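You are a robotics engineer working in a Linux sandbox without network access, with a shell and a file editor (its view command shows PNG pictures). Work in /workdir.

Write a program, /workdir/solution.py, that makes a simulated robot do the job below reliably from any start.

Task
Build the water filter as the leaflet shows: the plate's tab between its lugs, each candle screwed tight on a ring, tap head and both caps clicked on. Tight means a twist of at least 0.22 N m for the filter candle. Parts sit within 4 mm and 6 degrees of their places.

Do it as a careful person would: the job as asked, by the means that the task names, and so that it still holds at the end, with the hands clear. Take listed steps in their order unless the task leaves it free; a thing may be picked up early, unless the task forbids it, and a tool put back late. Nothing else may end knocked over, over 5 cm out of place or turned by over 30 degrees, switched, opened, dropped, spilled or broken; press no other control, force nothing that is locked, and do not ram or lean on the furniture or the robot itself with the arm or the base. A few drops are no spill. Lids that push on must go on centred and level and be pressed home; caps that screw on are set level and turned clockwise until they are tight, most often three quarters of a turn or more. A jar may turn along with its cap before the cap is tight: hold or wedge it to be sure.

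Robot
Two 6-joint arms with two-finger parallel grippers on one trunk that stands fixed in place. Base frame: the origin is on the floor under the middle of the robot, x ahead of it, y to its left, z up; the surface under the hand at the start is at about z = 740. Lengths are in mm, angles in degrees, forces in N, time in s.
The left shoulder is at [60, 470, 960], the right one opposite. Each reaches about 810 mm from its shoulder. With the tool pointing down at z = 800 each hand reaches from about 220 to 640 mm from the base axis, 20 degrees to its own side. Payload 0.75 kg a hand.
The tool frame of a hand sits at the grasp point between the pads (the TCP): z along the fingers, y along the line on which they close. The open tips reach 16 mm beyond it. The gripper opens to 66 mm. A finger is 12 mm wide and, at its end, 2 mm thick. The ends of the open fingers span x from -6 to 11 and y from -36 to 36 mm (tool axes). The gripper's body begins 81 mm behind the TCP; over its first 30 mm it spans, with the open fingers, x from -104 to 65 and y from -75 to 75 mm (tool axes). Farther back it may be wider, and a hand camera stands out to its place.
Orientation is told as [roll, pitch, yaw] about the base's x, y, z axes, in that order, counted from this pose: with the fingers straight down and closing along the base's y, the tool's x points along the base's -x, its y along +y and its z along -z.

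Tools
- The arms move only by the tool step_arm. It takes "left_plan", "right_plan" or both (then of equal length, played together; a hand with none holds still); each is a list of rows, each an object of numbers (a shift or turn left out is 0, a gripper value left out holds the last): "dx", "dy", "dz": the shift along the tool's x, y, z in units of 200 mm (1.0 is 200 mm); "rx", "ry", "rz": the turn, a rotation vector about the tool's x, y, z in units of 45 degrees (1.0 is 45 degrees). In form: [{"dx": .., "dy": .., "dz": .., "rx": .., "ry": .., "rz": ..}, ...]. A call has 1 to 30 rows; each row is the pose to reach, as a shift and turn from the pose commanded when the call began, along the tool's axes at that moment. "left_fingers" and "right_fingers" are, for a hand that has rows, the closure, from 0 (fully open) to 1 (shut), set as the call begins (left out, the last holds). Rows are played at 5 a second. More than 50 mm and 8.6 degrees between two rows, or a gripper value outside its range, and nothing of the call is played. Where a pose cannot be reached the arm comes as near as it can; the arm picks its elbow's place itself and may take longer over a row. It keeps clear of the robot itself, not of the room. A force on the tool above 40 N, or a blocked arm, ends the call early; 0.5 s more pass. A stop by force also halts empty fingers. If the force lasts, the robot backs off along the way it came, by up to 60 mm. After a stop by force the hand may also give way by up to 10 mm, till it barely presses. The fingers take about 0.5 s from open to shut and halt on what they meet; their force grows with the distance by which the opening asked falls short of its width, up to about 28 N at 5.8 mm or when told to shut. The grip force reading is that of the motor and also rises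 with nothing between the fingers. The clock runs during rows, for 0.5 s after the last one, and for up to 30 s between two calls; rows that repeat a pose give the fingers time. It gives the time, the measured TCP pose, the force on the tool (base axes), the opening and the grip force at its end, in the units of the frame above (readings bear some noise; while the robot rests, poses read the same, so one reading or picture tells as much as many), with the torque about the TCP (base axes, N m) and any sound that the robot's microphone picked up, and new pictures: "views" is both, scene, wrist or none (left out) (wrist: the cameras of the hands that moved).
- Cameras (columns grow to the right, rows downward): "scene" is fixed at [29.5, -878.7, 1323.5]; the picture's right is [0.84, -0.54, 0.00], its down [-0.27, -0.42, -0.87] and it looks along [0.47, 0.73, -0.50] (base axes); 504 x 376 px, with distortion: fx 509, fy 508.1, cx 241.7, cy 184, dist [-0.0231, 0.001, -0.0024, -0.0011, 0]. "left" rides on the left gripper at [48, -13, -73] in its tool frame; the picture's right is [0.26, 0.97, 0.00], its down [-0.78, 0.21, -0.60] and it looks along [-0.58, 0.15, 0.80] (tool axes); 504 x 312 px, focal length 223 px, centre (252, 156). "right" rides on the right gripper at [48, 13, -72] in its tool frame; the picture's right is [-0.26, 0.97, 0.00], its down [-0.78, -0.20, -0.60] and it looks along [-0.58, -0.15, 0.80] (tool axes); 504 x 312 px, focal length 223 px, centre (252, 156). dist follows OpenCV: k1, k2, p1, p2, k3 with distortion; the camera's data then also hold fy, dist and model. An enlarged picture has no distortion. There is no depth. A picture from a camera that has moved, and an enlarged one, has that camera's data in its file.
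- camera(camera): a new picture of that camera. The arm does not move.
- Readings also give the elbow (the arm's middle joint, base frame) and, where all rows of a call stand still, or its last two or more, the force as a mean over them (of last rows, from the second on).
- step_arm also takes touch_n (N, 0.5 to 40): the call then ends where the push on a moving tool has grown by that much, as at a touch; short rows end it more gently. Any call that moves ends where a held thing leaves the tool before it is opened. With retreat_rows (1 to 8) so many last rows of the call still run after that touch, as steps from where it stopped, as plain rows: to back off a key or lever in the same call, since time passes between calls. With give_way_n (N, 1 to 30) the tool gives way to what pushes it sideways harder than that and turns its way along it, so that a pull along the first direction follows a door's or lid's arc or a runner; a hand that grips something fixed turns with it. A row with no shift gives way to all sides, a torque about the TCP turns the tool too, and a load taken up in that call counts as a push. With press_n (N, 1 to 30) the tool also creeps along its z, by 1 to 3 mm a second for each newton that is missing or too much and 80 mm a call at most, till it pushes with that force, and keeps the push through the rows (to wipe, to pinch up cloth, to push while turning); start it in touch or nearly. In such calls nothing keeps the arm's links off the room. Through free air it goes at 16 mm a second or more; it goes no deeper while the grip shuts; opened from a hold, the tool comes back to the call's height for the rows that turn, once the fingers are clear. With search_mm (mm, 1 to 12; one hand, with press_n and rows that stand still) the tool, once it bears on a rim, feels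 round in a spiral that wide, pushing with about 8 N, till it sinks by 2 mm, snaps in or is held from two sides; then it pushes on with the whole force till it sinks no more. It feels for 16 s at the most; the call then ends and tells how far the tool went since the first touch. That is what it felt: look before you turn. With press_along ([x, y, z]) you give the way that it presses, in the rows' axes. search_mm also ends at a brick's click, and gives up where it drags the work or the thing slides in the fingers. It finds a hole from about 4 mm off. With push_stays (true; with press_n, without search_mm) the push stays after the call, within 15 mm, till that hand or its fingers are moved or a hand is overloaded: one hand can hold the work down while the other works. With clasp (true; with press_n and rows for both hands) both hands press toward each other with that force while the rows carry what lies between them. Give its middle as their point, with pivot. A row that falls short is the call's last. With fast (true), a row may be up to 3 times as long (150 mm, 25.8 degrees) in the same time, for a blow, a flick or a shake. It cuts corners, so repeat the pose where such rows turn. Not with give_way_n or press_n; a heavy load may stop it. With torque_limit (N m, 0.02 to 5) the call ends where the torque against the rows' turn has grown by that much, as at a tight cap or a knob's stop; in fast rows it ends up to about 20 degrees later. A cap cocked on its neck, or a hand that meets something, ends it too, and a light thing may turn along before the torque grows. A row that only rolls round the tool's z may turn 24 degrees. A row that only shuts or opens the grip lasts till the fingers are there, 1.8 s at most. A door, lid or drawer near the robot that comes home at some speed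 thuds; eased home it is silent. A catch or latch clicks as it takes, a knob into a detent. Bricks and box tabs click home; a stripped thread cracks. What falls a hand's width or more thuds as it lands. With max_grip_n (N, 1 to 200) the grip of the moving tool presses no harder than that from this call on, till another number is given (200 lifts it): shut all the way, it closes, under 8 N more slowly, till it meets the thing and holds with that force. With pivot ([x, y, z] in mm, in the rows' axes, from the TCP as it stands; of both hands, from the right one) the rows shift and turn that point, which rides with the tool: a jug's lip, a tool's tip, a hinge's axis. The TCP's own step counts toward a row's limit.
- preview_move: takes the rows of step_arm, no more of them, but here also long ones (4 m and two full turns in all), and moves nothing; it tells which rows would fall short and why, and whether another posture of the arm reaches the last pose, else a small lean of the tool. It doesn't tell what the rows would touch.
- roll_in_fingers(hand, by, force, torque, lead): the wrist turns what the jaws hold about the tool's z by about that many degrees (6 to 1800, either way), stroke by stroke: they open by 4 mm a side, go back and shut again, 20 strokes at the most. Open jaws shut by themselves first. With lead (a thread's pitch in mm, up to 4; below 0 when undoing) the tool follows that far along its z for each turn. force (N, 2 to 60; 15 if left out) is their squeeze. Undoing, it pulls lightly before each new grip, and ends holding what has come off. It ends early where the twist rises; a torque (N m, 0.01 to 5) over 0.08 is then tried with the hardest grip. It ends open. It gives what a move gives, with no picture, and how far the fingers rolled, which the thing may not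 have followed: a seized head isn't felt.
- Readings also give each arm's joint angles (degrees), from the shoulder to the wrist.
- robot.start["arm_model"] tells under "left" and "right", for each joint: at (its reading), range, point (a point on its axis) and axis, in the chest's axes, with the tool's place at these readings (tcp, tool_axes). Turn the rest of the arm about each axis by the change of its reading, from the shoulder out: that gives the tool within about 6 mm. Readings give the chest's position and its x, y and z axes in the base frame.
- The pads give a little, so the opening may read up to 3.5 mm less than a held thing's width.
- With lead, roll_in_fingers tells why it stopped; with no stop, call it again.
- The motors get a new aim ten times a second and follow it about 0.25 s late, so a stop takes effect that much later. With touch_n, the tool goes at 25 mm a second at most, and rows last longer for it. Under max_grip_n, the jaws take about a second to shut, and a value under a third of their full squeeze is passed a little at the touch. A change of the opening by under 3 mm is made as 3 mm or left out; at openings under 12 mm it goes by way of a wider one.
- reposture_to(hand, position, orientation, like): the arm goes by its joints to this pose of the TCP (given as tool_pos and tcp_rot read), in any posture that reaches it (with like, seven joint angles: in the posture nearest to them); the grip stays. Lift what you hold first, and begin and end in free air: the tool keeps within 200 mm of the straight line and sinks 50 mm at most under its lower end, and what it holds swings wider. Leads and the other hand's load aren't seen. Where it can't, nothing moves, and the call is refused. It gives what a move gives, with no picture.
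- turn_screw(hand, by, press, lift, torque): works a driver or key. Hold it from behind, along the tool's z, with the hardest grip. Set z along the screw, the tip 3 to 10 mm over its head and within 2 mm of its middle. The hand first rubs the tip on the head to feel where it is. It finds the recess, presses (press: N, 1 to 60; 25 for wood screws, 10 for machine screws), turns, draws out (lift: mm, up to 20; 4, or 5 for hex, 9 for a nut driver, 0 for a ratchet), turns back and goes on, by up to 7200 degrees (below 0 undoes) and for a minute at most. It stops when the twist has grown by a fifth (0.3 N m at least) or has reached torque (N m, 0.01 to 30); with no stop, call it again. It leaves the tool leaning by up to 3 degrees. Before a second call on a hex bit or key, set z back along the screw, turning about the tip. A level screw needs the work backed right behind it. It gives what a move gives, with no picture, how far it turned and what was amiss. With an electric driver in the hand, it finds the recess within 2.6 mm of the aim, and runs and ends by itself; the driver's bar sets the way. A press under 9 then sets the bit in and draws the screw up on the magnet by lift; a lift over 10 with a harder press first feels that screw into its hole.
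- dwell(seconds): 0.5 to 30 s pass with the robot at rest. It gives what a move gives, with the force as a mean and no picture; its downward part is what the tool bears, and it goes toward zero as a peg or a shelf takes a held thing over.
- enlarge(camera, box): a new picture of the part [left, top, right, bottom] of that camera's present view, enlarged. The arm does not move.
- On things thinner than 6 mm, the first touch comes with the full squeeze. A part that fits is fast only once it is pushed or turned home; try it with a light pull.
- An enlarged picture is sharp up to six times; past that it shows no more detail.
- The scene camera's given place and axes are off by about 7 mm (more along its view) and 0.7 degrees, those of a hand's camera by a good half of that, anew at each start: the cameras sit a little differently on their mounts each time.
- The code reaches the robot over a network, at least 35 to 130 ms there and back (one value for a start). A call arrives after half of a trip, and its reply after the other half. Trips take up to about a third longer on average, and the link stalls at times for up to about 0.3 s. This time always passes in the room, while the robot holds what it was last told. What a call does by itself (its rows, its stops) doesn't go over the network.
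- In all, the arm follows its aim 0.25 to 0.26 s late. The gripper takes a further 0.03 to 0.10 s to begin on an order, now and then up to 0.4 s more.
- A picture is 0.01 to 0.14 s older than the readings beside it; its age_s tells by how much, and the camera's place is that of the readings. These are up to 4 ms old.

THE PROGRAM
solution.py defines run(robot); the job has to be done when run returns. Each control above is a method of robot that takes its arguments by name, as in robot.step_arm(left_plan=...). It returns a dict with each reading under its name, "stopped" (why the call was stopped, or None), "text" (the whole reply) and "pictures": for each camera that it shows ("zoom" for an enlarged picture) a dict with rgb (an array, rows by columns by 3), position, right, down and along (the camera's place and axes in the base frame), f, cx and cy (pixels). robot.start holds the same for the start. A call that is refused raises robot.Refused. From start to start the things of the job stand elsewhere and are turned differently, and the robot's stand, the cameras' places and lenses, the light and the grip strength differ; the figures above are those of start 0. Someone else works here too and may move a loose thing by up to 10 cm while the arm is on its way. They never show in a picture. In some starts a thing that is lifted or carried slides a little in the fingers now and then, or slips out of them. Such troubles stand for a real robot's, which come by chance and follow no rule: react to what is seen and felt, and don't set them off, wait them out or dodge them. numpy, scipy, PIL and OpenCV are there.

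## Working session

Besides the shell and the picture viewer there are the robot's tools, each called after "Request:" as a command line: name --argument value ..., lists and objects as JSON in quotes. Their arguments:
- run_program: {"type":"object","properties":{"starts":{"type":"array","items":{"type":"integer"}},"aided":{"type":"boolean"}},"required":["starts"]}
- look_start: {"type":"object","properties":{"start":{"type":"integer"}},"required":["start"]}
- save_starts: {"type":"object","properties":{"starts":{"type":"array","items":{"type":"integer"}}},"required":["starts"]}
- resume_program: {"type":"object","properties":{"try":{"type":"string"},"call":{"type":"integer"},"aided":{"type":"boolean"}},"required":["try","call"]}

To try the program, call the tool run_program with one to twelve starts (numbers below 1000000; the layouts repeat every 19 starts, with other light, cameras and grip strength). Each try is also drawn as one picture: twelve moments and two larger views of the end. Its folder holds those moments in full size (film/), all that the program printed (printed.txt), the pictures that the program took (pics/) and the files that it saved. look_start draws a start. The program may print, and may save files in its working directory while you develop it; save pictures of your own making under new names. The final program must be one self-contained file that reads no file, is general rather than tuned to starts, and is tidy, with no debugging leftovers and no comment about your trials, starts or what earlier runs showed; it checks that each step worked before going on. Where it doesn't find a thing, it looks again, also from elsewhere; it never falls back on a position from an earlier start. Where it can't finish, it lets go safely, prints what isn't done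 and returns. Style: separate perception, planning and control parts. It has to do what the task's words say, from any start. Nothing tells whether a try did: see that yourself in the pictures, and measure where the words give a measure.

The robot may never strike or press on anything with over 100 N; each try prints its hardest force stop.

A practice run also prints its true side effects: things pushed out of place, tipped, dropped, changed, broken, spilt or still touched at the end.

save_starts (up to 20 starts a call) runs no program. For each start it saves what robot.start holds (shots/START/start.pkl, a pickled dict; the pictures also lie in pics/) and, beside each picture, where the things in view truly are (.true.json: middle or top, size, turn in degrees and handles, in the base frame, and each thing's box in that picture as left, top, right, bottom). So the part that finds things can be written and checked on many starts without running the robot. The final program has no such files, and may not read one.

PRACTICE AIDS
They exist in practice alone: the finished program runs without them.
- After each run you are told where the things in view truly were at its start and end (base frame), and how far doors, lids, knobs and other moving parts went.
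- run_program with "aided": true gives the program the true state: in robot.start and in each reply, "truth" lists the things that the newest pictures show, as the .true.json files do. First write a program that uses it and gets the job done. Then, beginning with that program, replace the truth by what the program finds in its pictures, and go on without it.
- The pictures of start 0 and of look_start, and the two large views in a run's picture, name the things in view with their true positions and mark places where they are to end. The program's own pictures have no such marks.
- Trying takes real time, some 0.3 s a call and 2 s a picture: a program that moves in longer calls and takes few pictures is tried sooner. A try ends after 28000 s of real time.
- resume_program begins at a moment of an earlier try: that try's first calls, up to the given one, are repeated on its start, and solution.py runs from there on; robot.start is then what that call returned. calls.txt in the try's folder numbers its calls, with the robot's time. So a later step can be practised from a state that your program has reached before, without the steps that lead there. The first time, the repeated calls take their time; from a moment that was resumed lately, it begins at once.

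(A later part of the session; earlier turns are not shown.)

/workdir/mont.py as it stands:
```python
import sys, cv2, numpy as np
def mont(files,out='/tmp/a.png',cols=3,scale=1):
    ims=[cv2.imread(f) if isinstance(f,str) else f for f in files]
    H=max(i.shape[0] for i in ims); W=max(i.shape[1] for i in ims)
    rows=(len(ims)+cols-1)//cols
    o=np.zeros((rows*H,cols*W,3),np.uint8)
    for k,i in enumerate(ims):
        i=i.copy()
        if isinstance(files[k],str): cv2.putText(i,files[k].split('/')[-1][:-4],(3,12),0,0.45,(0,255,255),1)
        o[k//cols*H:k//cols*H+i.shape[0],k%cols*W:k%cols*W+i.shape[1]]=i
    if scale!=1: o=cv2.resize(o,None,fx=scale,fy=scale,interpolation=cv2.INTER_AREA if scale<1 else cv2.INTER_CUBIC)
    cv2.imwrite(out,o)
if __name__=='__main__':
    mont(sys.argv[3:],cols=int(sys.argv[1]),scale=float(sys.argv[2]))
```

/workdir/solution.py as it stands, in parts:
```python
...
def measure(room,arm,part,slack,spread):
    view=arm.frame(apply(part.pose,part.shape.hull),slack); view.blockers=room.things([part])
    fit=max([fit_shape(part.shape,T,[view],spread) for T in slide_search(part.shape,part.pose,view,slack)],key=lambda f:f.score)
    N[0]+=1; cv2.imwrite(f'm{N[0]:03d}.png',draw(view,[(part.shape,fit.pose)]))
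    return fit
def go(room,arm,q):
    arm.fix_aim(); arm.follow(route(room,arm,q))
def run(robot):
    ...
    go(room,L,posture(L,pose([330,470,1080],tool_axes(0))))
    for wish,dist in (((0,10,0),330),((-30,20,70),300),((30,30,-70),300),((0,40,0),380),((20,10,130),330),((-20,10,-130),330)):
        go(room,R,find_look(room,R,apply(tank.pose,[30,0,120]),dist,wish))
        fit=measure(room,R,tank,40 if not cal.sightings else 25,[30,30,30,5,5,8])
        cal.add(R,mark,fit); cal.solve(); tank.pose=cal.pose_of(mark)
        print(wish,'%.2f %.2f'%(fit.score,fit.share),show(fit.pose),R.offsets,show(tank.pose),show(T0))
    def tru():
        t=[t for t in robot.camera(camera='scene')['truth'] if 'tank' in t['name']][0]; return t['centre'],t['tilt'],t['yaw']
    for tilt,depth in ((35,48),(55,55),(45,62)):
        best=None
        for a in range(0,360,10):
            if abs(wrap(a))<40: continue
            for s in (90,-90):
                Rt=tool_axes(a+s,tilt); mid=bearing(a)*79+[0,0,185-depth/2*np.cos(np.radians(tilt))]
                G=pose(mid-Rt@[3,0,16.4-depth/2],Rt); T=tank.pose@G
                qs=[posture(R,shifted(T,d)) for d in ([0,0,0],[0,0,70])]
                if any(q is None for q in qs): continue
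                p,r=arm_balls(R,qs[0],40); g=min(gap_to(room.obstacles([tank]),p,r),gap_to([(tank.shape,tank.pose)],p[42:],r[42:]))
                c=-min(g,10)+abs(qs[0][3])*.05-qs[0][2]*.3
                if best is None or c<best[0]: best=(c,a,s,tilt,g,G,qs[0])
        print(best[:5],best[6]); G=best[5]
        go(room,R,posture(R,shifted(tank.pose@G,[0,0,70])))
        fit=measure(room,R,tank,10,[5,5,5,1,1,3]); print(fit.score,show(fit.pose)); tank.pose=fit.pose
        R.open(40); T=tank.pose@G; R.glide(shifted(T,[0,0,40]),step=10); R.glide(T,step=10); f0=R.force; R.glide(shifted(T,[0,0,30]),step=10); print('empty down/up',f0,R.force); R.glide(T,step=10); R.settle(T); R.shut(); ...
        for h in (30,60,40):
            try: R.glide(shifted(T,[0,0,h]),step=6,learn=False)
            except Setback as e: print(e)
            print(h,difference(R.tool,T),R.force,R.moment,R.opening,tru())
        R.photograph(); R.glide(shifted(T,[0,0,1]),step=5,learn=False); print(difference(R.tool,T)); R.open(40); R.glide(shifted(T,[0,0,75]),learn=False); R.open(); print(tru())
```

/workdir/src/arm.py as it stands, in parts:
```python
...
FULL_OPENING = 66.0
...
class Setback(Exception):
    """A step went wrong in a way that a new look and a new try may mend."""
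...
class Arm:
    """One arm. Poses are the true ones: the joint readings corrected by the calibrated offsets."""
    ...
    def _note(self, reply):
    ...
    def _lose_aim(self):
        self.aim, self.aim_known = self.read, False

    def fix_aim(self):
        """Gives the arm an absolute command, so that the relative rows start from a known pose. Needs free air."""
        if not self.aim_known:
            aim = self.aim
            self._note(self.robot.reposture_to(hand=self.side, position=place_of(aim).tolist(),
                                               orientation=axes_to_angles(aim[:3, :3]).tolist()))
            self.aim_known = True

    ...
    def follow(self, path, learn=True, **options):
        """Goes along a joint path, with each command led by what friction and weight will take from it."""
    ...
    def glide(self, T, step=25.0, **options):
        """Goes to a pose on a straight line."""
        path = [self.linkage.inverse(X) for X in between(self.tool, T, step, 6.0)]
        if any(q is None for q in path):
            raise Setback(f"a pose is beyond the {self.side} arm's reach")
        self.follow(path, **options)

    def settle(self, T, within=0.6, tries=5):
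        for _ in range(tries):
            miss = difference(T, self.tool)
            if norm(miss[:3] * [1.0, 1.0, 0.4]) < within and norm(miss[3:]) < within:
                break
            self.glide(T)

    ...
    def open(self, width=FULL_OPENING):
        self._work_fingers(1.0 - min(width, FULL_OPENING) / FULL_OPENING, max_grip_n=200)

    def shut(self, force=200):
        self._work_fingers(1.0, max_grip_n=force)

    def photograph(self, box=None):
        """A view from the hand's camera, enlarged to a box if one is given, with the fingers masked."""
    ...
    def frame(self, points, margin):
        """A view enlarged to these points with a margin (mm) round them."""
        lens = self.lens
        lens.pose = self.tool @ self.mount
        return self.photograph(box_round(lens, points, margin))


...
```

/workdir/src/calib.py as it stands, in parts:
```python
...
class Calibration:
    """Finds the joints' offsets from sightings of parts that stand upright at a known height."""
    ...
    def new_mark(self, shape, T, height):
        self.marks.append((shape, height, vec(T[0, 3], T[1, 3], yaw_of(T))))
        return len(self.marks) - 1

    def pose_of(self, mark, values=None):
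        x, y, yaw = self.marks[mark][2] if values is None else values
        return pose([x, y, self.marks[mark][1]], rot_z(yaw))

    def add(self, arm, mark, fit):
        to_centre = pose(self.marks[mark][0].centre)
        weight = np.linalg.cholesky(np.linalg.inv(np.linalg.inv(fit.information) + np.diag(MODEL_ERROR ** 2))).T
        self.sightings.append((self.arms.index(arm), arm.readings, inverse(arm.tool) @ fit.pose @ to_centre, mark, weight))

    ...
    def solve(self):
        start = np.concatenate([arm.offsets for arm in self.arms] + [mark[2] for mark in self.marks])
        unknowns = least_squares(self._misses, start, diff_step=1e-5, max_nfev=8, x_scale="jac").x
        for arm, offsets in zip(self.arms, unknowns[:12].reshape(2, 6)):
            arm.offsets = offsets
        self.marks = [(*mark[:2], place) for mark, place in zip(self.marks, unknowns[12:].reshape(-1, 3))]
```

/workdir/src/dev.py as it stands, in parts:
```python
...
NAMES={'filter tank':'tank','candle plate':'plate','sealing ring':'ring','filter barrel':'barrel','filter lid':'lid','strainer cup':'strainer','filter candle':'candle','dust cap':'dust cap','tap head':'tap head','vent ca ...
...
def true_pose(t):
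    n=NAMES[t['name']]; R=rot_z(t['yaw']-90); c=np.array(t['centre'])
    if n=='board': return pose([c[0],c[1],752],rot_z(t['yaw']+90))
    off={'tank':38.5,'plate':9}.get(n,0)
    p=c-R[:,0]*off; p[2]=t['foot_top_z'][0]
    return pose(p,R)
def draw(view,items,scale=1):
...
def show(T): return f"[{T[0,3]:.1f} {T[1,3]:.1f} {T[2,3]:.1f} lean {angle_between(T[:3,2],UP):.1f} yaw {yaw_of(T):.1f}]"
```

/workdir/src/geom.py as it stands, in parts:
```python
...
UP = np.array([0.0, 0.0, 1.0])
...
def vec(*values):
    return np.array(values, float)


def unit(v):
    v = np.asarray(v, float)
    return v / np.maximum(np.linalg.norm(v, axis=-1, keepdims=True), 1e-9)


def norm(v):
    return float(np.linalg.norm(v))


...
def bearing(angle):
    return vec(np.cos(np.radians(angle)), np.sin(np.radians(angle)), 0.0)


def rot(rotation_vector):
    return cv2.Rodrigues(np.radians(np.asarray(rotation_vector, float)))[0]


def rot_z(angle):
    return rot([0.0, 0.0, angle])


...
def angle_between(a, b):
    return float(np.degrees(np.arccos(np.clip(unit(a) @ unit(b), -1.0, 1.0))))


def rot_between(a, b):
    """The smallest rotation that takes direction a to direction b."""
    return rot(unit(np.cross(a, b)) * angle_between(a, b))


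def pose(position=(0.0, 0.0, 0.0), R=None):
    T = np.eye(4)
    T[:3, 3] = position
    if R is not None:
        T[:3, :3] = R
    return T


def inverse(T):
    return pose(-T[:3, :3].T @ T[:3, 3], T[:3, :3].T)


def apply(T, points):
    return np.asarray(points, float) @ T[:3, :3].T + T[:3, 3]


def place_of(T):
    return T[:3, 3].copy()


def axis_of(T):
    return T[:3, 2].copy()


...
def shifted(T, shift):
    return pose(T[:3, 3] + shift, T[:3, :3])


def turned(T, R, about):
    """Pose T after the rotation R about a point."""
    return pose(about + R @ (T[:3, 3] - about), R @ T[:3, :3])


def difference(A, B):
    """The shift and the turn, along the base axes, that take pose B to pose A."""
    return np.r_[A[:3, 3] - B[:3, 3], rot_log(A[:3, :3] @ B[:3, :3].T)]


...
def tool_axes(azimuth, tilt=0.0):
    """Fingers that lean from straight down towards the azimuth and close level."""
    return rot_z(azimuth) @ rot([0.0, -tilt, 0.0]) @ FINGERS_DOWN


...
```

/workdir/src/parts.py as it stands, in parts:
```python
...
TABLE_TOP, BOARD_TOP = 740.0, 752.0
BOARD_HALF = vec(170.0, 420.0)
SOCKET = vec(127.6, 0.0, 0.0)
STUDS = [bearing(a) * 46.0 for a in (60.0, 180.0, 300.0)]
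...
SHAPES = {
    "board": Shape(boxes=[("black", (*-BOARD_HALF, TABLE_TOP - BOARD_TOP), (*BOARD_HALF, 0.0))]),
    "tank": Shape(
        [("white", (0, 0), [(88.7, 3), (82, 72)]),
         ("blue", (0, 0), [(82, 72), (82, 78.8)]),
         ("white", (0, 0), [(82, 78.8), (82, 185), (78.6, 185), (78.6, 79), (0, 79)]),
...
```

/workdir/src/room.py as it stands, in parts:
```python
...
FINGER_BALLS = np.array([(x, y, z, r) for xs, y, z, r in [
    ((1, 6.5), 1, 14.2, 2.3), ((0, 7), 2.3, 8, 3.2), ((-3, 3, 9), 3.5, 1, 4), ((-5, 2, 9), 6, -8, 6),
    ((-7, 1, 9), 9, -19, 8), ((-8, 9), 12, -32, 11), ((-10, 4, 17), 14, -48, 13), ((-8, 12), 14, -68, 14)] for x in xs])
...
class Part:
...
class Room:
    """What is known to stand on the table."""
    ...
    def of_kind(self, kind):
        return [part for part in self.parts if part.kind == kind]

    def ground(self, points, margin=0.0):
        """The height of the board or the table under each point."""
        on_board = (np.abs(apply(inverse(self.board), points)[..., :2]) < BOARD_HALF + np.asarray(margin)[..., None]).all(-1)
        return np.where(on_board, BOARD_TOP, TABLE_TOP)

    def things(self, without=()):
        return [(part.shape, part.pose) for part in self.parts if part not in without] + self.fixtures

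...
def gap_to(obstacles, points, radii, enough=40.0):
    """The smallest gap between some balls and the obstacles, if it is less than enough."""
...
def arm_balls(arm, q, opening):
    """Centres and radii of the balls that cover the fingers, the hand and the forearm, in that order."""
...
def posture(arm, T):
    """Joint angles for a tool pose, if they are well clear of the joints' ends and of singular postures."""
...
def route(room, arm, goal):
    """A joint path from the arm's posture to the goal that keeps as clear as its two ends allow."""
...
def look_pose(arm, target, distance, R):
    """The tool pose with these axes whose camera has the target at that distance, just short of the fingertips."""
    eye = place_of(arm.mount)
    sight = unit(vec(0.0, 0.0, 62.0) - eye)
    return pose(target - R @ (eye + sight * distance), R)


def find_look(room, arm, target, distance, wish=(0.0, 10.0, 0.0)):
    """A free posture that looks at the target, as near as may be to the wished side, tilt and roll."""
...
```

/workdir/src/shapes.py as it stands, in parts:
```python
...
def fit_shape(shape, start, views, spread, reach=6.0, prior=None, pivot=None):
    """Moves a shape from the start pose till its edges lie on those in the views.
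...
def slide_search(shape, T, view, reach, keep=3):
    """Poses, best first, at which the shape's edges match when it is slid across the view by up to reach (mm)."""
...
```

```bash
cd /workdir && d=$(ls -d runs/*_start5 | tail -1) && ls $d/pics | grep png | tr '\n' ' '; python3 mont.py 4 0.8 $d/m006.png $d/m007.png $d/m008.png $d/m009.png $(ls $d/pics/*scene.png | sed -n '2p;4p;7p;9p')
```

```text
000_left.png 000_right.png 000_scene.png 006_zoom.png 009_zoom.png 013_zoom.png 016_zoom.png 018_zoom.png 022_zoom.png 025_right.png 039_scene.png 041_scene.png 043_scene.png 045_scene.png 046_right.png 052_scene.png 054_right.png 068_scene.png 070_scene.png 072_scene.png 074_scene.png 075_right.png 081_scene.png 083_right.png 097_scene.png 099_scene.png 101_scene.png 103_scene.png 104_right.png 110_scene.png 
```

View /tmp/a.png

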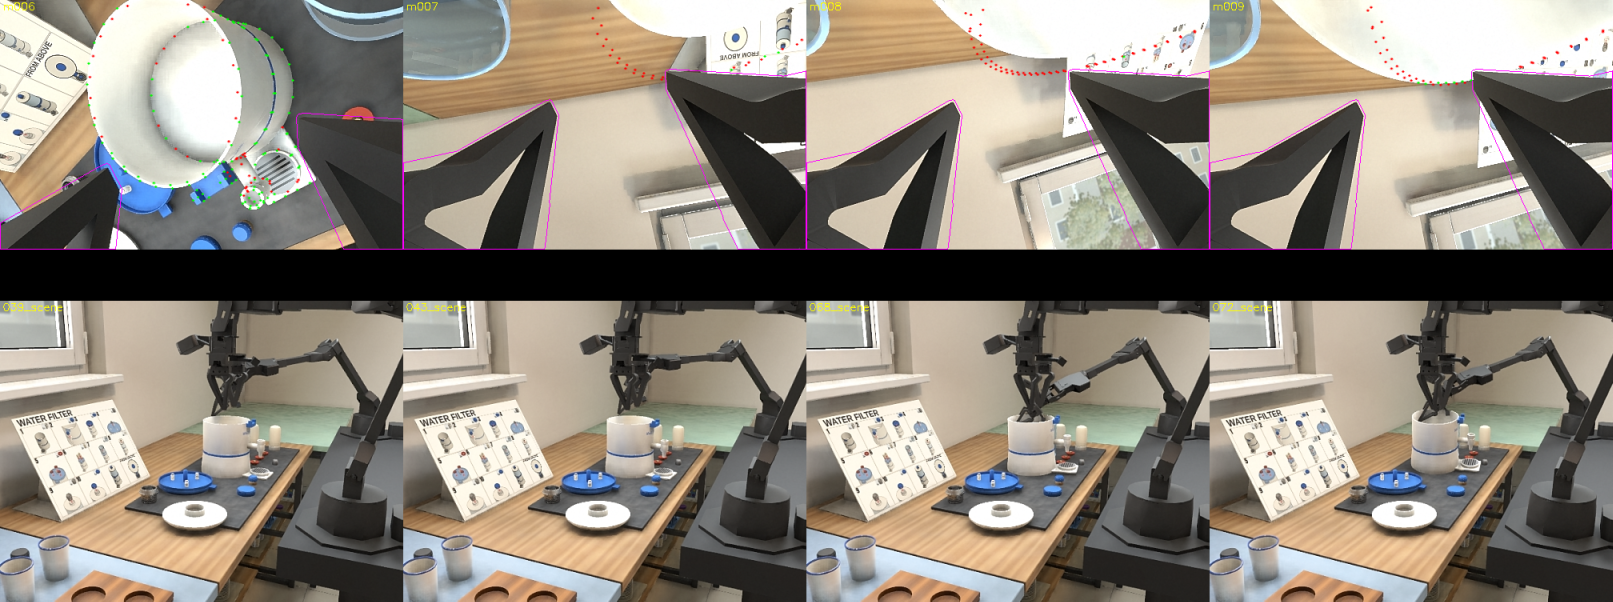

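```bash
cd /workdir && python3 - <<'E'
s=open('solution.py').read()
s=s.replace("for tilt,depth in ((35,48),(55,55),(45,62)):\n","for tilt,depth in ((10,45),(25,42),(40,42),(40,30),(52,40)):\n        go(room,R,find_look(room,R,apply(tank.pose,[30,0,120]),330,(0,20,0))); fit=measure(room,R,tank,60,[30,30,5,1,1,8]); print('%.2f'%fit.score,show(fit.pose),tru()); tank.pose=fit.pose\n")
s=s.replace("        fit=measure(room,R,tank,10,[5,5,5,1,1,3]); print(fit.score,show(fit.pose)); tank.pose=fit.pose\n","")
s=s.replace("for h in (30,60,40):","for h in (70,50):").replace("R.glide(shifted(T,[0,0,40]),step=10); R.glide(T,step=10); f0=R.force; R.glide(shifted(T,[0,0,30]),step=10); print('empty down/up',f0,R.force); R.glide(T,step=10)","R.glide(shifted(T,[0,0,50]),step=10); f0=R.force; R.glide(shifted(T,[0,0,70]),step=10); print('empty down/up',f0,R.force); R.glide(T,step=10)")
s=s.replace("R.photograph(); R.glide(shifted(T,[0,0,1]),step=5,learn=False)","R.photograph(); R.glide(shifted(T,[0,0,3]),step=5,learn=False)")
open('solution.py','w').write(s)
E
```

```text
(no output)
```

Request:
run_program --starts '[13]' --aided true

```text
start 13: the program ran to its end; ended at 179 s after 128 calls; force stops 0; side effects: none; picture: runs/015_start13/film.png
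truly, at the start (base frame, mm): filter tank middle [468.0, -68.0, 848.0], turned -91.0 degrees; candle plate middle [511.0, 136.0, 780.0], turned -91.0 degrees; sealing ring middle [379.0, -182.0, 762.0], turned -91.0 degrees; sealing ring middle [378.0, -252.0, 762.0], turned -91.0 degrees; sealing ring middle [377.0, -322.0, 762.0], turned -91.0 degrees; filter barrel middle [531.0, -261.0, 819.0], turned -87.0 degrees; filter lid middle [362.0, 264.0, 766.0], turned -91.0 degrees; strainer cup middle [499.0, 323.0, 773.0], turned -55.0 degrees; filter candle middle [550.0, -440.0, 803.0], turned -91.0 degrees; filter candle middle [455.0, -438.0, 803.0], turned -91.0 degrees; filter candle middle [360.0, -437.0, 803.0], turned -91.0 degrees; dust cap middle [325.0, 119.0, 760.0], turned -91.0 degrees; tap head middle [328.0, 29.0, 766.0], turned -91.0 degrees; vent cap middle [289.0, -221.0, 761.0], turned 57.0 degrees; black work board middle [436.0, -68.0, 754.0], turned -91.0 degrees
truly, at the end (base frame, mm): filter tank middle [416.0, -59.0, 848.0], turned -88.0 degrees; candle plate middle [511.0, 136.0, 780.0], turned -91.0 degrees; sealing ring middle [379.0, -182.0, 762.0], turned -91.0 degrees; sealing ring middle [378.0, -252.0, 762.0], turned -91.0 degrees; sealing ring middle [377.0, -322.0, 762.0], turned -91.0 degrees; filter barrel middle [532.0, -266.0, 819.0], turned -87.0 degrees; filter lid middle [362.0, 264.0, 766.0], turned -91.0 degrees; strainer cup middle [499.0, 323.0, 773.0], turned -55.0 degrees; filter candle middle [360.0, -437.0, 803.0], turned -91.0 degrees; dust cap middle [325.0, 119.0, 760.0], turned -91.0 degrees; tap head middle [328.0, 29.0, 766.0], turned -91.0 degrees; vent cap middle [289.0, -221.0, 761.0], turned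 57.0 degrees; black work board middle [436.0, -68.0, 754.0], turned -91.0 degrees; water filter leaflet middle [767.0, 123.0, 873.0], turned -86.0 degrees; chai holder middle [380.0, 740.0, 749.0], turned -90.0 degrees
-1.2  1.4  0.4] [22.  19.9 -5.1] [-0.8  0.5 -0. ] 1.7 ([459.0, -74.0, 880.0], 5, -88.0)
[ 0.4 -4.   0.9 -0.8  0.7  0.6]
([462.0, -74.0, 848.0], 0, -86.0)
0.66 [505.5 -72.7 752.0 lean 0.2 yaw -175.9] ([462.0, -74.0, 848.0], 0, -86.0)
(np.float64(-32.56037135451023), 90, 90, 25, 14.12553636700913) [ 40.   30.   78.2 -18.1  52.7  44.6]
empty down/up [3.6 2.2 6.2] [-0.9 -0.2 -7.8]
grip 3.6 [14.2 10.5  0. ] [-0.2  0.2  0.2] ([462.0, -74.0, 848.0], 0, -86.0)
70 [-1.7 -0.8 42.1 -2.5  2.5  0.6] [  7.5   5.5 -20.2] [-0.4 -0.5  0.1] 3.9 ([457.0, -83.0, 882.0], 7, -85.0)
50 [-2.1 -1.6 30.4 -2.1  2.1  0.6] [22.3 19.9 -8.5] [-0.8  0.2 -0.1] 3.9 ([457.0, -84.0, 870.0], 7, -85.0)
[-1.  -0.4  1.5 -0.7  0.6  0.6]
([465.0, -72.0, 848.0], 0, -89.0)
0.63 [508.7 -72.9 752.6 lean 0.1 yaw -179.0] ([465.0, -72.0, 848.0], 0, -89.0)
(np.float64(-33.75986078590101), 120, 90, 40, 8.149823556880957) [34.7 28.1 86.2 -5.2 25.8  7.6]
empty down/up [2.3 3.3 5. ] [-1.3 -0.8 -8.3]
grip 2.2 [11.   8.3  0. ] [-0.3 -0.4 -0.2] ([464.0, -73.0, 849.0], 0, -88.0)
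70 [-0.8 -2.  36.5 -2.7  2.4  0.9] [  4.2   5.3 -21.1] [-0.2 -0.8  0. ] 3.2 ([464.0, -90.0, 874.0], 8, -85.0)
50 [-1.6 -2.1 28.2 -2.6  1.2  1.4] [20.7 15.4 -9. ] [-0.7 -0.1  0. ] 3.2 ([465.0, -91.0, 863.0], 8, -85.0)
[ 3.6 -7.6  2.2 -1.2 -0.3  0.6]
([467.0, -86.0, 848.0], 0, -88.0)
0.20 [438.0 -24.0 747.3 lean 8.5 yaw -167.8] ([404.0, -32.0, 848.0], 0, -86.0)
(np.float64(-36.24402642965933), 100, 90, 40, 15.551849862959358) [ 42.5  25.4  89.6 -13.   31.9  31.7]
empty down/up [3.3 2.7 6.7] [-0.4 -1.7 -8.9]
grip 4.4 [-10.7  -6.8   0.5] [-0.1  0.1 -0.1] ([409.0, -32.0, 850.0], 1, -89.0)
70 [-0.5 -2.3 49.9 -2.3  1.2  1.1] [ -0.2   1.9 -19.3] [-0.3 -0.7  0.1] 4.6 ([409.0, -44.0, 892.0], 4, -88.0)
50 [-1.1 -2.7 42.  -1.8  0.7  1.2] [12.6 10.7 -5.5] [-0.8 -0.  -0. ] 4.6 ([410.0, -43.0, 883.0], 4, -88.0)
[ 1.  -3.2  0.4 -1.1  0.3  0.5]
([411.0, -39.0, 848.0], 0, -90.0)
0.21 [446.0 -34.7 753.4 lean 7.5 yaw -170.3] ([411.0, -39.0, 848.0], 0, -90.0)
(np.float64(-36.7815186392787), 100, 90, 52, 9.281043938510791) [ 44.   22.4  99.9 -49.6  19.1  69. ]
empty down/up [3.7 2.4 5.3] [ 0.1 -1.3 -9.9]
grip 6.1 [ 0.7  3.3 -0.8] [-0.4 -0.4 -0.3] ([408.0, -48.0, 850.0], 1, -87.0)
70 [-1.2 -2.2 49.8 -2.6  0.9  0.8] [  1.3   1.2 -19.3] [-0.2 -0.5  0.2] 6.0 ([419.0, -61.0, 879.0], 11, -89.0)
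50 [-0.7 -3.3 46.  -1.8 -0.1  0.6] [ 8.   8.7 -5.3] [-0.7 -0.1 -0.2] 6.0 ([421.0, -61.0, 875.0], 11, -89.0)
[ 5.1 -8.1  2.4 -1.2 -0.3 -0.4]
([416.0, -59.0, 848.0], 0, -88.0)
```

```bash
cd /workdir && d=$(ls -d runs/*_start13 | tail -1) && cat $d/printed.txt | sed -n 6,30p
```

```text
(-20, 10, -130) 0.64 0.95 [512.9 -71.0 752.1 lean 0.2 yaw 179.2] [-0.   0.3 -0.2 -0.2 -1.6  0.9] [511.9 -70.2 752.0 lean 0.0 yaw 179.1] [506.5 -68.7 752.0 lean 0.0 yaw 179.0]
0.65 [511.2 -70.1 752.7 lean 0.1 yaw 179.1] ([468.0, -68.0, 848.0], 0, -91.0)
(np.float64(-29.215426590993612), 60, 90, 10, 16.81126738016544) [42.1 36.  65.7 -9.8 75.5 75.2]
empty down/up [3.7 2.3 6.3] [-17.8 -15.3  -6.3]
grip 1.4 [-6.4 -6.9 -1.9] [ 0.2 -0.1 -0.3] ([467.0, -70.0, 849.0], 0, -90.0)
70 [-1.8 -2.2 49.8 -1.7  1.8  0.1] [  4.5   3.2 -18.1] [-0.4 -0.1  0. ] 1.7 ([458.0, -75.0, 893.0], 6, -88.0)
50 [-2.2 -1.3 37.5 -1.2  1.4  0.4] [22.  19.9 -5.1] [-0.8  0.5 -0. ] 1.7 ([459.0, -74.0, 880.0], 5, -88.0)
[ 0.4 -4.   0.9 -0.8  0.7  0.6]
([462.0, -74.0, 848.0], 0, -86.0)
0.66 [505.5 -72.7 752.0 lean 0.2 yaw -175.9] ([462.0, -74.0, 848.0], 0, -86.0)
(np.float64(-32.56037135451023), 90, 90, 25, 14.12553636700913) [ 40.   30.   78.2 -18.1  52.7  44.6]
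empty down/up [3.6 2.2 6.2] [-0.9 -0.2 -7.8]
grip 3.6 [14.2 10.5  0. ] [-0.2  0.2  0.2] ([462.0, -74.0, 848.0], 0, -86.0)
70 [-1.7 -0.8 42.1 -2.5  2.5  0.6] [  7.5   5.5 -20.2] [-0.4 -0.5  0.1] 3.9 ([457.0, -83.0, 882.0], 7, -85.0)
50 [-2.1 -1.6 30.4 -2.1  2.1  0.6] [22.3 19.9 -8.5] [-0.8  0.2 -0.1] 3.9 ([457.0, -84.0, 870.0], 7, -85.0)
[-1.  -0.4  1.5 -0.7  0.6  0.6]
([465.0, -72.0, 848.0], 0, -89.0)
0.63 [508.7 -72.9 752.6 lean 0.1 yaw -179.0] ([465.0, -72.0, 848.0], 0, -89.0)
(np.float64(-33.75986078590101), 120, 90, 40, 8.149823556880957) [34.7 28.1 86.2 -5.2 25.8  7.6]
empty down/up [2.3 3.3 5. ] [-1.3 -0.8 -8.3]
grip 2.2 [11.   8.3  0. ] [-0.3 -0.4 -0.2] ([464.0, -73.0, 849.0], 0, -88.0)
70 [-0.8 -2.  36.5 -2.7  2.4  0.9] [  4.2   5.3 -21.1] [-0.2 -0.8  0. ] 3.2 ([464.0, -90.0, 874.0], 8, -85.0)
50 [-1.6 -2.1 28.2 -2.6  1.2  1.4] [20.7 15.4 -9. ] [-0.7 -0.1  0. ] 3.2 ([465.0, -91.0, 863.0], 8, -85.0)
[ 3.6 -7.6  2.2 -1.2 -0.3  0.6]
([467.0, -86.0, 848.0], 0, -88.0)
```

```bash
cd /workdir
cat > src/plan.py <<'E'
from room import *

# =============================================================================
# Planning: grasps, seats and places to set things down
# =============================================================================

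FINGERTIP, PAD_MIDDLE = 16.4, 3.0


class Grasp:
    """A tool pose in a part's frame. Grasps of one family differ only by a turn about the part's axis."""

    def __init__(self, family, point, depth, azimuth, tilt, width, across=PAD_MIDDLE):
        R = tool_axes(azimuth, tilt)
        self.pose = pose(point - R @ [across, 0.0, FINGERTIP - depth], R)
        self.family, self.tilt, self.width = (family, tilt), tilt, width
        self.opening = min(max(width + 18.0, 36.0), FULL_OPENING)


def top_grasps(lowest, depth, width, most=55, across=PAD_MIDDLE):
    """Grasps across a round part from above, with the fingertips down to the given height on it."""
    return [Grasp(("top", lowest), UP * (lowest + depth * bearing(tilt)[0] + 5.0 * abs(bearing(tilt)[1])), depth, azimuth, tilt,
                  width, across)
            for tilt in range(-55, 56, 5) if abs(tilt) <= most and (tilt % 10 == 0 or abs(tilt) > 30) for azimuth in range(0, 360, 15)]


def body_grasps(height, depth, width):
    """Grasps across a round part at a slant, to turn it over."""
    return [Grasp("body", UP * height, depth, azimuth, side * tilt, width)
            for tilt in (20, 35, 45, 55, 70, 90, 110, 135, 150) for side in (-1, 1) for azimuth in range(0, 360, 15)]


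def wall_grasps(radius, top, depth, skip=0):
    """Grasps on the wall of an open vessel, leaning along the rim."""
    return [Grasp(("wall", depth, side), bearing(angle) * radius + UP * (top - depth / 2 * bearing(tilt)[0]), depth / 2,
                  angle + side, tilt, 3.4)
            for tilt in (-30, -15, 0, 15, 25, 35, 45, 52) for side in (-90, 90) for angle in range(skip, 360 - max(skip, 1) + 1, 10)]


GRASPS = {
    "tank": wall_grasps(79.8, 185.0, 44.0, skip=40),
    "barrel": wall_grasps(80.0, 135.0, 26.0),
    "plate": top_grasps(27.0, 16.0, 13.4),
    "lid": top_grasps(15.0, 7.0, 55.6),
    "ring": top_grasps(-1.5, 3.8, 34.0, most=40) + top_grasps(0.3, 2.0, 34.0, most=30),
    "candle": top_grasps(62.0, 18.0, 47.8, most=0, across=0.0) + body_grasps(62.0, 16.0, 47.8),
    "strainer": top_grasps(33.0, 5.0, 47.0) + body_grasps(26.0, 12.0, 56.4),
    "dust cap": top_grasps(2.5, 5.0, 56.0) + body_grasps(8.0, 5.0, 56.0),
    "tap head": top_grasps(13.5, 5.0, 29.4) + body_grasps(18.0, 6.0, 29.4),
    "vent cap": top_grasps(2.5, 6.0, 22.0) + body_grasps(8.0, 6.0, 22.0),
}
KEYED = ("tank", "plate")


def reach_cost(room, arm, part, T, grasp, rise=40.0, elbow=None):
    """How awkward it is to hold the part at pose T with this grasp, and to come and go; None if it can't be done."""
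    tool = T @ grasp.pose
    tilt = angle_between(axis_of(tool), -UP)
    if tilt > 57.0 or abs(tool[2, 1]) > 0.45:
        return None
    postures = [posture(arm, X) for X in (tool, shifted(tool, UP * rise), shifted(tool, -50.0 * axis_of(tool)))]
    least = (58.0 if part.kind == "tank" else 38.0) if elbow is None else elbow
    if any(q is None or q[2] < least for q in postures) or np.ptp(postures, axis=0).max() > 60.0:
        return None
    obstacles, fingers = room.obstacles([part]), 2 * len(FINGER_BALLS)
    points, radii = arm_balls(arm, postures[0], grasp.opening)
    above = points[:, 2] - radii - room.ground(points)
    if above[:fingers].min() < -1.2:
        return None
    points[:fingers, 2] += 6.0
    gap = min(above[fingers:].min() - 3.0, gap_to(obstacles, points, radii, 18.0))
    if gap > 2.5:
        gap = min(gap, gap_to([(part.shape, T)], points[fingers:], radii[fingers:], 18.0),
                  gap_to(obstacles, *arm_balls(arm, postures[2], grasp.opening), 18.0))
    if gap <= 2.5:
        return None
    _, _, bent, twist, bend, roll = postures[0]
    bent = min(q[2] for q in postures)
    return (18.0 - gap + 0.12 * tilt + 12.0 * abs(tool[2, 1]) + 0.25 * max(0.0, 70.0 - bent) + 0.6 * max(0.0, 48.0 - bent)
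            + 0.03 * abs(twist) + 0.3 * max(0.0, 30.0 - bend) + 0.015 * abs(roll) + 0.1 * max(0.0, abs(roll) - 130.0))


def ways_to_take(room, arm, part, T, grasps=None, **limits):
    """The grasps that work on the part at pose T, with their costs, best first."""
    costs = [(reach_cost(room, arm, part, T, grasp, **limits), grasp) for grasp in grasps or GRASPS[part.kind]]
    return sorted([way for way in costs if way[0] is not None], key=lambda way: way[0])


class Goal:
    """Where a part is to go: a pose, or any turn of it about its own axis."""

    def __init__(self, T, any_turn, rise=40.0, most_tilt=180.0):
        self.pose, self.any_turn, self.rise, self.most_tilt = T, any_turn, rise, most_tilt
        self.known = {}

    def way(self, room, arm, part, grasp):
        """The cost and the tool pose of the best way to get there with this grasp, or None."""
        key = arm.side, grasp.family if self.any_turn else grasp
        if key not in self.known:
            poses = [self.pose @ pose(R=rot_z(a)) for a in (range(0, 360, 15) if self.any_turn else [0])]
            ways = [(reach_cost(room, arm, part, T, grasp, self.rise), T @ grasp.pose)
                    for T in poses if abs(grasp.tilt) <= self.most_tilt]
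            self.known[key] = min([way for way in ways if way[0] is not None], key=lambda way: way[0], default=None)
        return self.known[key]


class Transfer:
    """One arm takes a part with a grasp and brings it to a goal, where the tool has the given pose."""

    def __init__(self, cost, arm, grasp, goal, tool, slide=False):
        self.cost, self.arm, self.grasp, self.goal, self.tool, self.slide = cost, arm, grasp, goal, tool, slide

    @property
    def result(self):
        return self.tool @ inverse(self.grasp.pose)


def best_transfer(room, arm, part, ways, goal):
    best = None
    for cost, grasp in ways:
        if best is not None and cost >= best.cost:
            break
        way = goal.way(room, arm, part, grasp)
        if way is not None and (best is None or cost + way[0] < best.cost):
            best = Transfer(cost + way[0], arm, grasp, goal, way[1])
    return best


def free_spots(room, part):
    """Level places on the board and on the table beside it where the part fits, each with its gap to other things."""
    radius = part.shape.rings[:, 2].max()
    x, y = np.meshgrid(np.arange(-150.0, 151.0, 10.0), np.arange(-640.0, 401.0, 10.0))
    x, y = x.ravel(), y.ravel()
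    foot = min(radius, 25.0) + 8.0
    on_board = (np.abs(x) < BOARD_HALF[0] - foot) & (np.abs(y) < BOARD_HALF[1] - foot)
    beside = (y < -BOARD_HALF[1] - radius - 15.0) & (x > -BOARD_HALF[0] + foot)
    spots = apply(room.board, np.c_[x, y, np.where(on_board, 0.0, TABLE_TOP - BOARD_TOP)][on_board | beside])
    gaps = np.full(len(spots), 60.0)
    for shape, T in room.things([part]):
        outline = cv2.convexHull(apply(T, shape.hull)[:, :2].astype(np.float32))
        near = np.nonzero(np.linalg.norm(spots[:, :2] - T[:2, 3], axis=1) < 2 * shape.size + radius + 60.0)[0]
        gaps[near] = np.minimum(gaps[near], [-cv2.pointPolygonTest(outline, tuple(spots[k, :2]), True) - radius for k in near])
    return spots[gaps > 7.0], gaps[gaps > 7.0]


def spread_out(spots, costs, apart, count):
    """The cheapest spots that lie some way apart."""
    chosen = []
    for k in np.argsort(costs):
        if len(chosen) < count and all(norm(spots[k] - spots[j]) >= apart for j in chosen):
            chosen.append(k)
    return chosen


def span(arm, points):
    return np.linalg.norm((points - arm.linkage.shoulder)[..., :2], axis=-1)


def fits_at(room, part, T, gap=6.0):
    skin = apply(T, part.shape.skin)
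    return gap_to(room.obstacles([part]), skin, np.zeros(len(skin))) > gap
E
cat > src/job0.py <<'E'
from plan import *
from calib import *
from dev import *

class Job0:
    def __init__(self, robot):
        self.robot = robot
        self.left, self.right = Arm(robot, 'left'), Arm(robot, 'right')
        self.cal = Calibration([self.left, self.right]); self.n = 0
        truth = robot.start['truth']
        self.room = Room(true_pose([t for t in truth if 'board' in t['name']][0]))
        self.room.parts = [Part(NAMES[t['name']], true_pose(t)) for t in truth if t['name'] in NAMES and 'board' not in t['name']]
    def log(self, view, items, tag=''):
        self.n += 1; cv2.imwrite(f'm{self.n:03d}{tag}.png', draw(view, items))
    def measure(self, arm, part, slack, spread, shape=None):
        shape = shape or part.shape
        if arm.held: arm.held.pose = arm.tool @ arm.in_hand
        view = arm.frame(apply(part.pose, shape.hull), slack + 3)
        if arm.held: arm.held.pose = arm.tool @ arm.in_hand
        view.blockers = self.room.things([part])
        starts = slide_search(shape, part.pose, view, slack) + [part.pose]
        fit = max([fit_shape(shape, T, [view], spread, prior=part.pose) for T in starts], key=lambda f: f.score)
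        self.log(view, [(shape, fit.pose)], part.kind[:4].strip())
        sd = np.sqrt(np.diag(np.linalg.inv(fit.information)))
        print(f'  m{self.n} {part.kind} {fit.score:.2f}/{fit.share:.2f}', show(fit.pose), 'd', difference(fit.pose, part.pose), 'sd', ' '.join('%.2f' % v for v in sd[:5]))
        return fit
    def travel(self, arm, q):
        if q is None: raise Setback('no posture')
        arm.fix_aim(); arm.follow(route(self.room, arm, q))
    def park(self, arm):
        self.travel(arm, posture(arm, pose([330, arm.linkage.shoulder[1] * .92, 1090], tool_axes(0))))
    def calibrate(self):
        room, cal = self.room, self.cal; tank = room.of_kind('tank')[0]
        marks = {p: cal.new_mark(p.shape, p.pose, p.pose[2, 3]) for p in room.parts}
        for arm, other in ((self.right, self.left), (self.left, self.right)):
            self.park(other)
            for wish, dist in (((0, 10, 0), 330), ((-30, 20, 70), 300), ((30, 30, -70), 300), ((20, 10, 130), 330), ((-20, 10, -130), 330)):
                self.travel(arm, find_look(room, arm, apply(tank.pose, [30, 0, 120]), dist, wish))
                fit = self.measure(arm, tank, 40, [30, 30, 30, 5, 5, 8])
                cal.add(arm, marks[tank], fit); cal.solve(); tank.pose = cal.pose_of(marks[tank])
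            for p in room.parts:
                if p.kind in ('plate', 'candle', 'dust cap', 'vent cap') and span(arm, p.centre) < span(other, p.centre):
                    for wish in ((0, 0, 40), (0, 30, -40)):
                        self.travel(arm, find_look(room, arm, p.centre, max(140, 2.6 * p.shape.size), wish))
                        fit = self.measure(arm, p, 20, [20, 20, 20, 4, 4, 8]); cal.add(arm, marks[p], fit)
                        p.pose = fit.pose
            cal.solve(); print(arm.offsets)
        for p in room.parts: p.pose = cal.pose_of(marks[p]); print(p.kind, show(p.pose), end='; ')
        self.park(self.left)
    def pick(self, arm, part, grasp, force=200):
        room = self.room; T = part.pose @ grasp.pose
        self.travel(arm, posture(arm, look_pose(arm, part.centre, max(130, 2.2 * part.shape.size), T[:3, :3])))
        if arm.opening < 64: arm.open()
        fit = self.measure(arm, part, 25, [15, 15, 4, 1, 1, 8])
        if fit.score < .35:
            fit = self.measure(arm, part, 100, [60, 60, 4, 1, 1, 8])
            if fit.score < .35: raise Setback('not seen')
        part.pose = fit.pose; T = part.pose @ grasp.pose
        back = shifted(T, -axis_of(T) * (70 if part.kind in ('tank', 'barrel') else 40))
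        arm.glide(back); arm.settle(back, 1.5)
        if part.shape.size < 70:
            fit = self.measure(arm, part, 6, [3, 3, 2, 1, 1, 3]); part.pose = fit.pose; T = part.pose @ grasp.pose
        if grasp.opening < 64: arm.open(grasp.opening)
        arm.glide(T, step=8); arm.settle(T, 0.8, 2); print('  at grasp', difference(arm.tool, T), arm.force)
        arm.shut(force); print('  grip', arm.opening, 'of', grasp.width)
        arm.held, arm.in_hand = part, inverse(arm.tool) @ part.pose; arm.bare_trim = arm.trim.copy()
        up = shifted(T, UP * 45); arm.glide(up, step=8, learn=False); print('  lifted', difference(arm.tool, up), arm.force, arm.opening)
        arm.trim += arm.linkage.inverse(up) - arm.joints; arm.settle(up, 2)
        if part.kind == 'tank':
            c = apply(inverse(arm.in_hand), [0, 0, 0]); ax = np.cross(UP, unit(-c * [1, 1, 0]))
            arm.in_hand = arm.in_hand @ turned(pose(), rot(ax * 4.0), c)
        else: self.in_hand(arm)
    def in_hand(self, arm):
        part = arm.held; part.pose = arm.tool @ arm.in_hand
        fit = self.measure(arm, part, 5, [3, 3, 3, 4, 4, 4])
        if fit.score > .3: arm.in_hand = inverse(arm.tool) @ fit.pose
        print('  in hand', show(arm.in_hand))
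    def tool_for(self, arm, goal, planned, any_turn):
        held = planned @ arm.in_hand
        R = rot_between(axis_of(held), axis_of(goal)) @ held[:3, :3] if any_turn else goal[:3, :3]
        return pose(place_of(goal), R) @ inverse(arm.in_hand)
    def descend(self, arm, T, axis, beyond, force, step=1.5):
        base = arm.force @ axis; h = (place_of(arm.tool) - place_of(T)) @ axis; out = []
        while h > -beyond:
            h -= step; arm.glide(shifted(T, axis * h), learn=False); push = arm.force @ axis - base
            d = place_of(arm.tool) - place_of(T); out.append('%.1f:%.1f(%.1f)/%.0f' % (h, d @ axis, norm(d - (d @ axis) * axis), push))
            if 'ound' in arm.reply['text'] or 'click' in arm.reply['text']: out.append(repr([(k, v) for k, v in arm.reply.items() if 'ound' in k or 'ear' in k])); out.append(arm.reply['text'][-150:]); break
            if push > force: break
        print('  descend', *out)
    def release(self, arm, grasp):
        arm.trim = arm.bare_trim; arm.follow([arm.joints], learn=False)
        arm.held.pose = arm.tool @ arm.in_hand; arm.held = None; arm.open(grasp.opening)
        arm.glide(shifted(arm.tool, -axis_of(arm.tool) * 60), step=12, learn=False)
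    def put(self, tr):
        arm = tr.arm; part = arm.held; T = self.tool_for(arm, tr.result, tr.tool, part.kind not in KEYED)
        self.travel(arm, arm.linkage.inverse(shifted(T, UP * 40))); arm.settle(shifted(T, UP * 40), 1.5)
        if part.kind != 'tank': self.in_hand(arm); T = self.tool_for(arm, tr.result, tr.tool, part.kind not in KEYED)
        arm.glide(shifted(T, UP * 8), step=8); self.descend(arm, T, UP, 12, 5, 2)
        self.release(arm, tr.grasp); part.pose = tr.result
    def seat(self, part, k):
        R = self.room; p = lambda kind: R.of_kind(kind)[0]
        return {'tap head': (p('tank'), SOCKET + [0, 0, 112.7], 14), 'plate': (p('tank'), vec(0, 0, 175.4), 12), 'vent cap': (p('plate'), vec(0, 0, 43), 15),
                'ring': (p('plate'), STUDS[k] + [0, 0, 17.2], 21), 'candle': (p('plate'), STUDS[k] + [0, 0, 21.8], 16), 'barrel': (p('plate'), vec(0, 0, 17.2), 110),
                'lid': (p('barrel'), vec(0, 0, 126.6), 10), 'strainer': (p('lid'), vec(0, 0, 1), 29), 'dust cap': (p('strainer'), vec(0, 0, 31.6), 12)}[part.kind]
    def move_tank(self):
        room, R = self.room, self.right; tank = room.of_kind('tank')[0]
        ways = ways_to_take(room, R, tank, tank.pose); best = None
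        for yaw in range(90, 271, 15):
            T = pose(apply(room.board, [-60, -610, -12]), rot_z(yaw)); tr = best_transfer(room, R, tank, ways, Goal(T, False, 60))
            if tr and (best is None or tr.cost < best.cost): best = tr
        print('tank', best.cost, best.grasp.tilt, show(best.result))
        self.pick(R, tank, best.grasp); self.put(best); R.open()
        mark = None
        for wish in ((0, 0, 0), (20, 10, 80), (-20, 10, -80)):
            self.travel(R, find_look(room, R, apply(tank.pose, [30, 0, 120]), 280, wish))
            fit = self.measure(R, tank, 25, [20, 20, 20, 4, 4, 8]); tank.pose = fit.pose
            mark = self.cal.new_mark(tank.shape, tank.pose, 740.) if mark is None else mark
            self.cal.add(R, mark, fit)
        self.cal.solve(); tank.pose = self.cal.pose_of(mark); print(R.offsets, show(tank.pose))
    def fetch(self, part, k):
        room, R = self.room, self.right; parent, at, depth = self.seat(part, k)
        goal = Goal(parent.pose @ pose(at), part.kind not in KEYED, depth + 25, 0 if part.kind == 'candle' else 30)
        for _ in range(3):
            tr = best_transfer(room, R, part, ways_to_take(room, R, part, part.pose), goal)
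            if tr: print('direct', part.kind, '%.1f' % tr.cost, tr.grasp.family); self.pick(R, part, tr.grasp, 6 if part.kind == 'ring' else 200); return tr
            arm = min((self.left, R), key=lambda a: span(a, part.centre)); ways = ways_to_take(room, arm, part, part.pose)
            spots, gaps = free_spots(room, part); cost = np.maximum(span(R, spots), 480) + np.maximum(span(arm, spots) - 600, 0) * 1.5 - gaps * 1.5; best = None
            for j in spread_out(spots, cost, 30, 4):
                for yaw in (range(0, 360, 45) if part.kind in KEYED else [0]):
                    T = pose(spots[j], rot_z(yaw))
                    if not fits_at(room, part, T): continue
                    a = best_transfer(room, arm, part, ways, Goal(T, part.kind not in KEYED))
                    b = a and best_transfer(room, R, part, ways_to_take(room, R, part, T), goal)
                    if b and (best is None or a.cost + b.cost < best[0]): best = a.cost + b.cost, a
            a = best[1]; print('ferry', part.kind, '%.1f' % best[0], a.grasp.family, show(a.result))
            self.park(self.left if arm is R else R); self.pick(arm, part, a.grasp); self.put(a); self.park(self.left)
    def install(self, part, k=0):
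        R = self.right; tr = self.fetch(part, k); parent, at, depth = self.seat(part, k)
        tool = lambda: self.tool_for(R, parent.pose @ pose(at), tr.tool, part.kind not in KEYED)
        self.travel(R, R.linkage.inverse(shifted(tool(), UP * (depth + 25)))); self.in_hand(R)
        big = part.kind in ('plate', 'lid')
        R.glide(shifted(tool(), UP * (depth + 25) + (tool()[:3, 1] * 90 if big else 0)))
        fit = self.measure(R, parent, 6, [3, 3, 2, .7, .7, 2]); parent.pose = fit.pose
        R.glide(shifted(tool(), UP * (depth + 25)))
        hover = lambda: shifted(tool(), axis_of(parent.pose) * ((depth if part.kind != 'barrel' else 10) + 6))
        R.glide(hover(), step=10); R.settle(hover())
        if not big: fit = self.measure(R, parent, 3, [1, 1, 1, .4, .4, 1]); parent.pose = fit.pose
        self.in_hand(R); R.settle(hover()); ax = axis_of(parent.pose)
        R.glide(shifted(hover(), -ax * 3))
        self.descend(R, tool(), ax, 16 if 'cap' in part.kind or 'head' in part.kind else (-2.5 if part.kind == 'ring' else 6), 26 if 'cap' in part.kind or 'head' in part.kind else 6)
        self.in_hand(R)
        if part.kind == 'candle':
            for i in range(2):
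                r = R._note(self.robot.roll_in_fingers(hand='right', by=720, force=15, torque=0.3, lead=2)); print([l for l in r['text'].split('\n') if not l.startswith(('left', 'right_', 'chest'))], difference(R.tool, tool()), R.opening)
                if 'twist' in r['text']: break
            R._lose_aim()
        self.release(R, tr.grasp); part.pose = parent.pose @ pose(at); part.fitted = True; R.open()
        self.travel(R, find_look(self.room, R, part.centre, max(130, 2.2 * part.shape.size), (0, 20, 0)))
        fit = self.measure(R, part, 8, [5, 5, 5, 4, 4, 4]); print('  seated', show(inverse(parent.pose) @ fit.pose))
        if fit.score > .3 and part.shape.size > 60 or part.kind == 'strainer': part.pose = fit.pose
        t = self.robot.camera(camera='right')['truth']; print('  truth', [(NAMES[x['name']], x['centre'], x['foot_top_z'], x['tilt']) for x in t if NAMES.get(x['name']) in (part.kind, parent.kind)])
    def steps(self):
        one = lambda kind: self.room.of_kind(kind)[0]
        return [self.calibrate, self.move_tank, lambda: self.install(one('tap head')), lambda: self.install(one('plate')), lambda: self.install(one('vent cap'))] + \
            [lambda k=k, n=n: self.install(self.room.of_kind(n)[k], k) for n in ('ring', 'candle') for k in range(3)] + [lambda n=n: self.install(one(n)) for n in ('barrel', 'lid', 'strainer', 'dust cap')]
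E
cat > src/harness.py <<'E'
"""Development only: counts calls, keeps checkpoints, resumes."""
import pickle, os, io
class Counting:
    def __init__(s,robot,n=0): s._r=robot; s.start=robot.start; s.Refused=robot.Refused; s.n=n
    def __getattr__(s,k):
        f=getattr(s._r,k)
        def g(*a,**kw): s.n+=1; return f(*a,**kw)
        return g
def dump(job,path):
    import parts, shapes
    names={id(v):k for k,v in parts.SHAPES.items()}
    class P(pickle.Pickler):
        def persistent_id(s,o): return 'robot' if isinstance(o,Counting) else names.get(id(o))
    with open(path,'wb') as f: P(f).dump(job)
def load(path,robot):
    import parts
    class U(pickle.Unpickler):
        def persistent_load(s,k): return robot if k=='robot' else parts.SHAPES[k]
    return U(open(path,'rb')).load()
E
cat > solution.py <<'E'
import sys,glob; sys.path[:0]=['/workdir/src']
from job0 import *
import harness
RESUME=None
def run(robot):
    robot=harness.Counting(robot); first=0
    if RESUME:
        f=glob.glob('/workdir/runs/%s/ck%02d_*.pkl'%RESUME)[0]; job=harness.load(f,robot); first=RESUME[1]; robot.n=int(f[:-4].split('_')[-1])
    else: job=Job0(robot)
    for k,step in enumerate(job.steps()):
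        if k<first: continue
        harness.dump(job,f'ck{k:02d}_{robot.n}.pkl'); print('== step',k,'call',robot.n,'t',time.process_time()//1)
        step()
E
```

```text
(no output)
```

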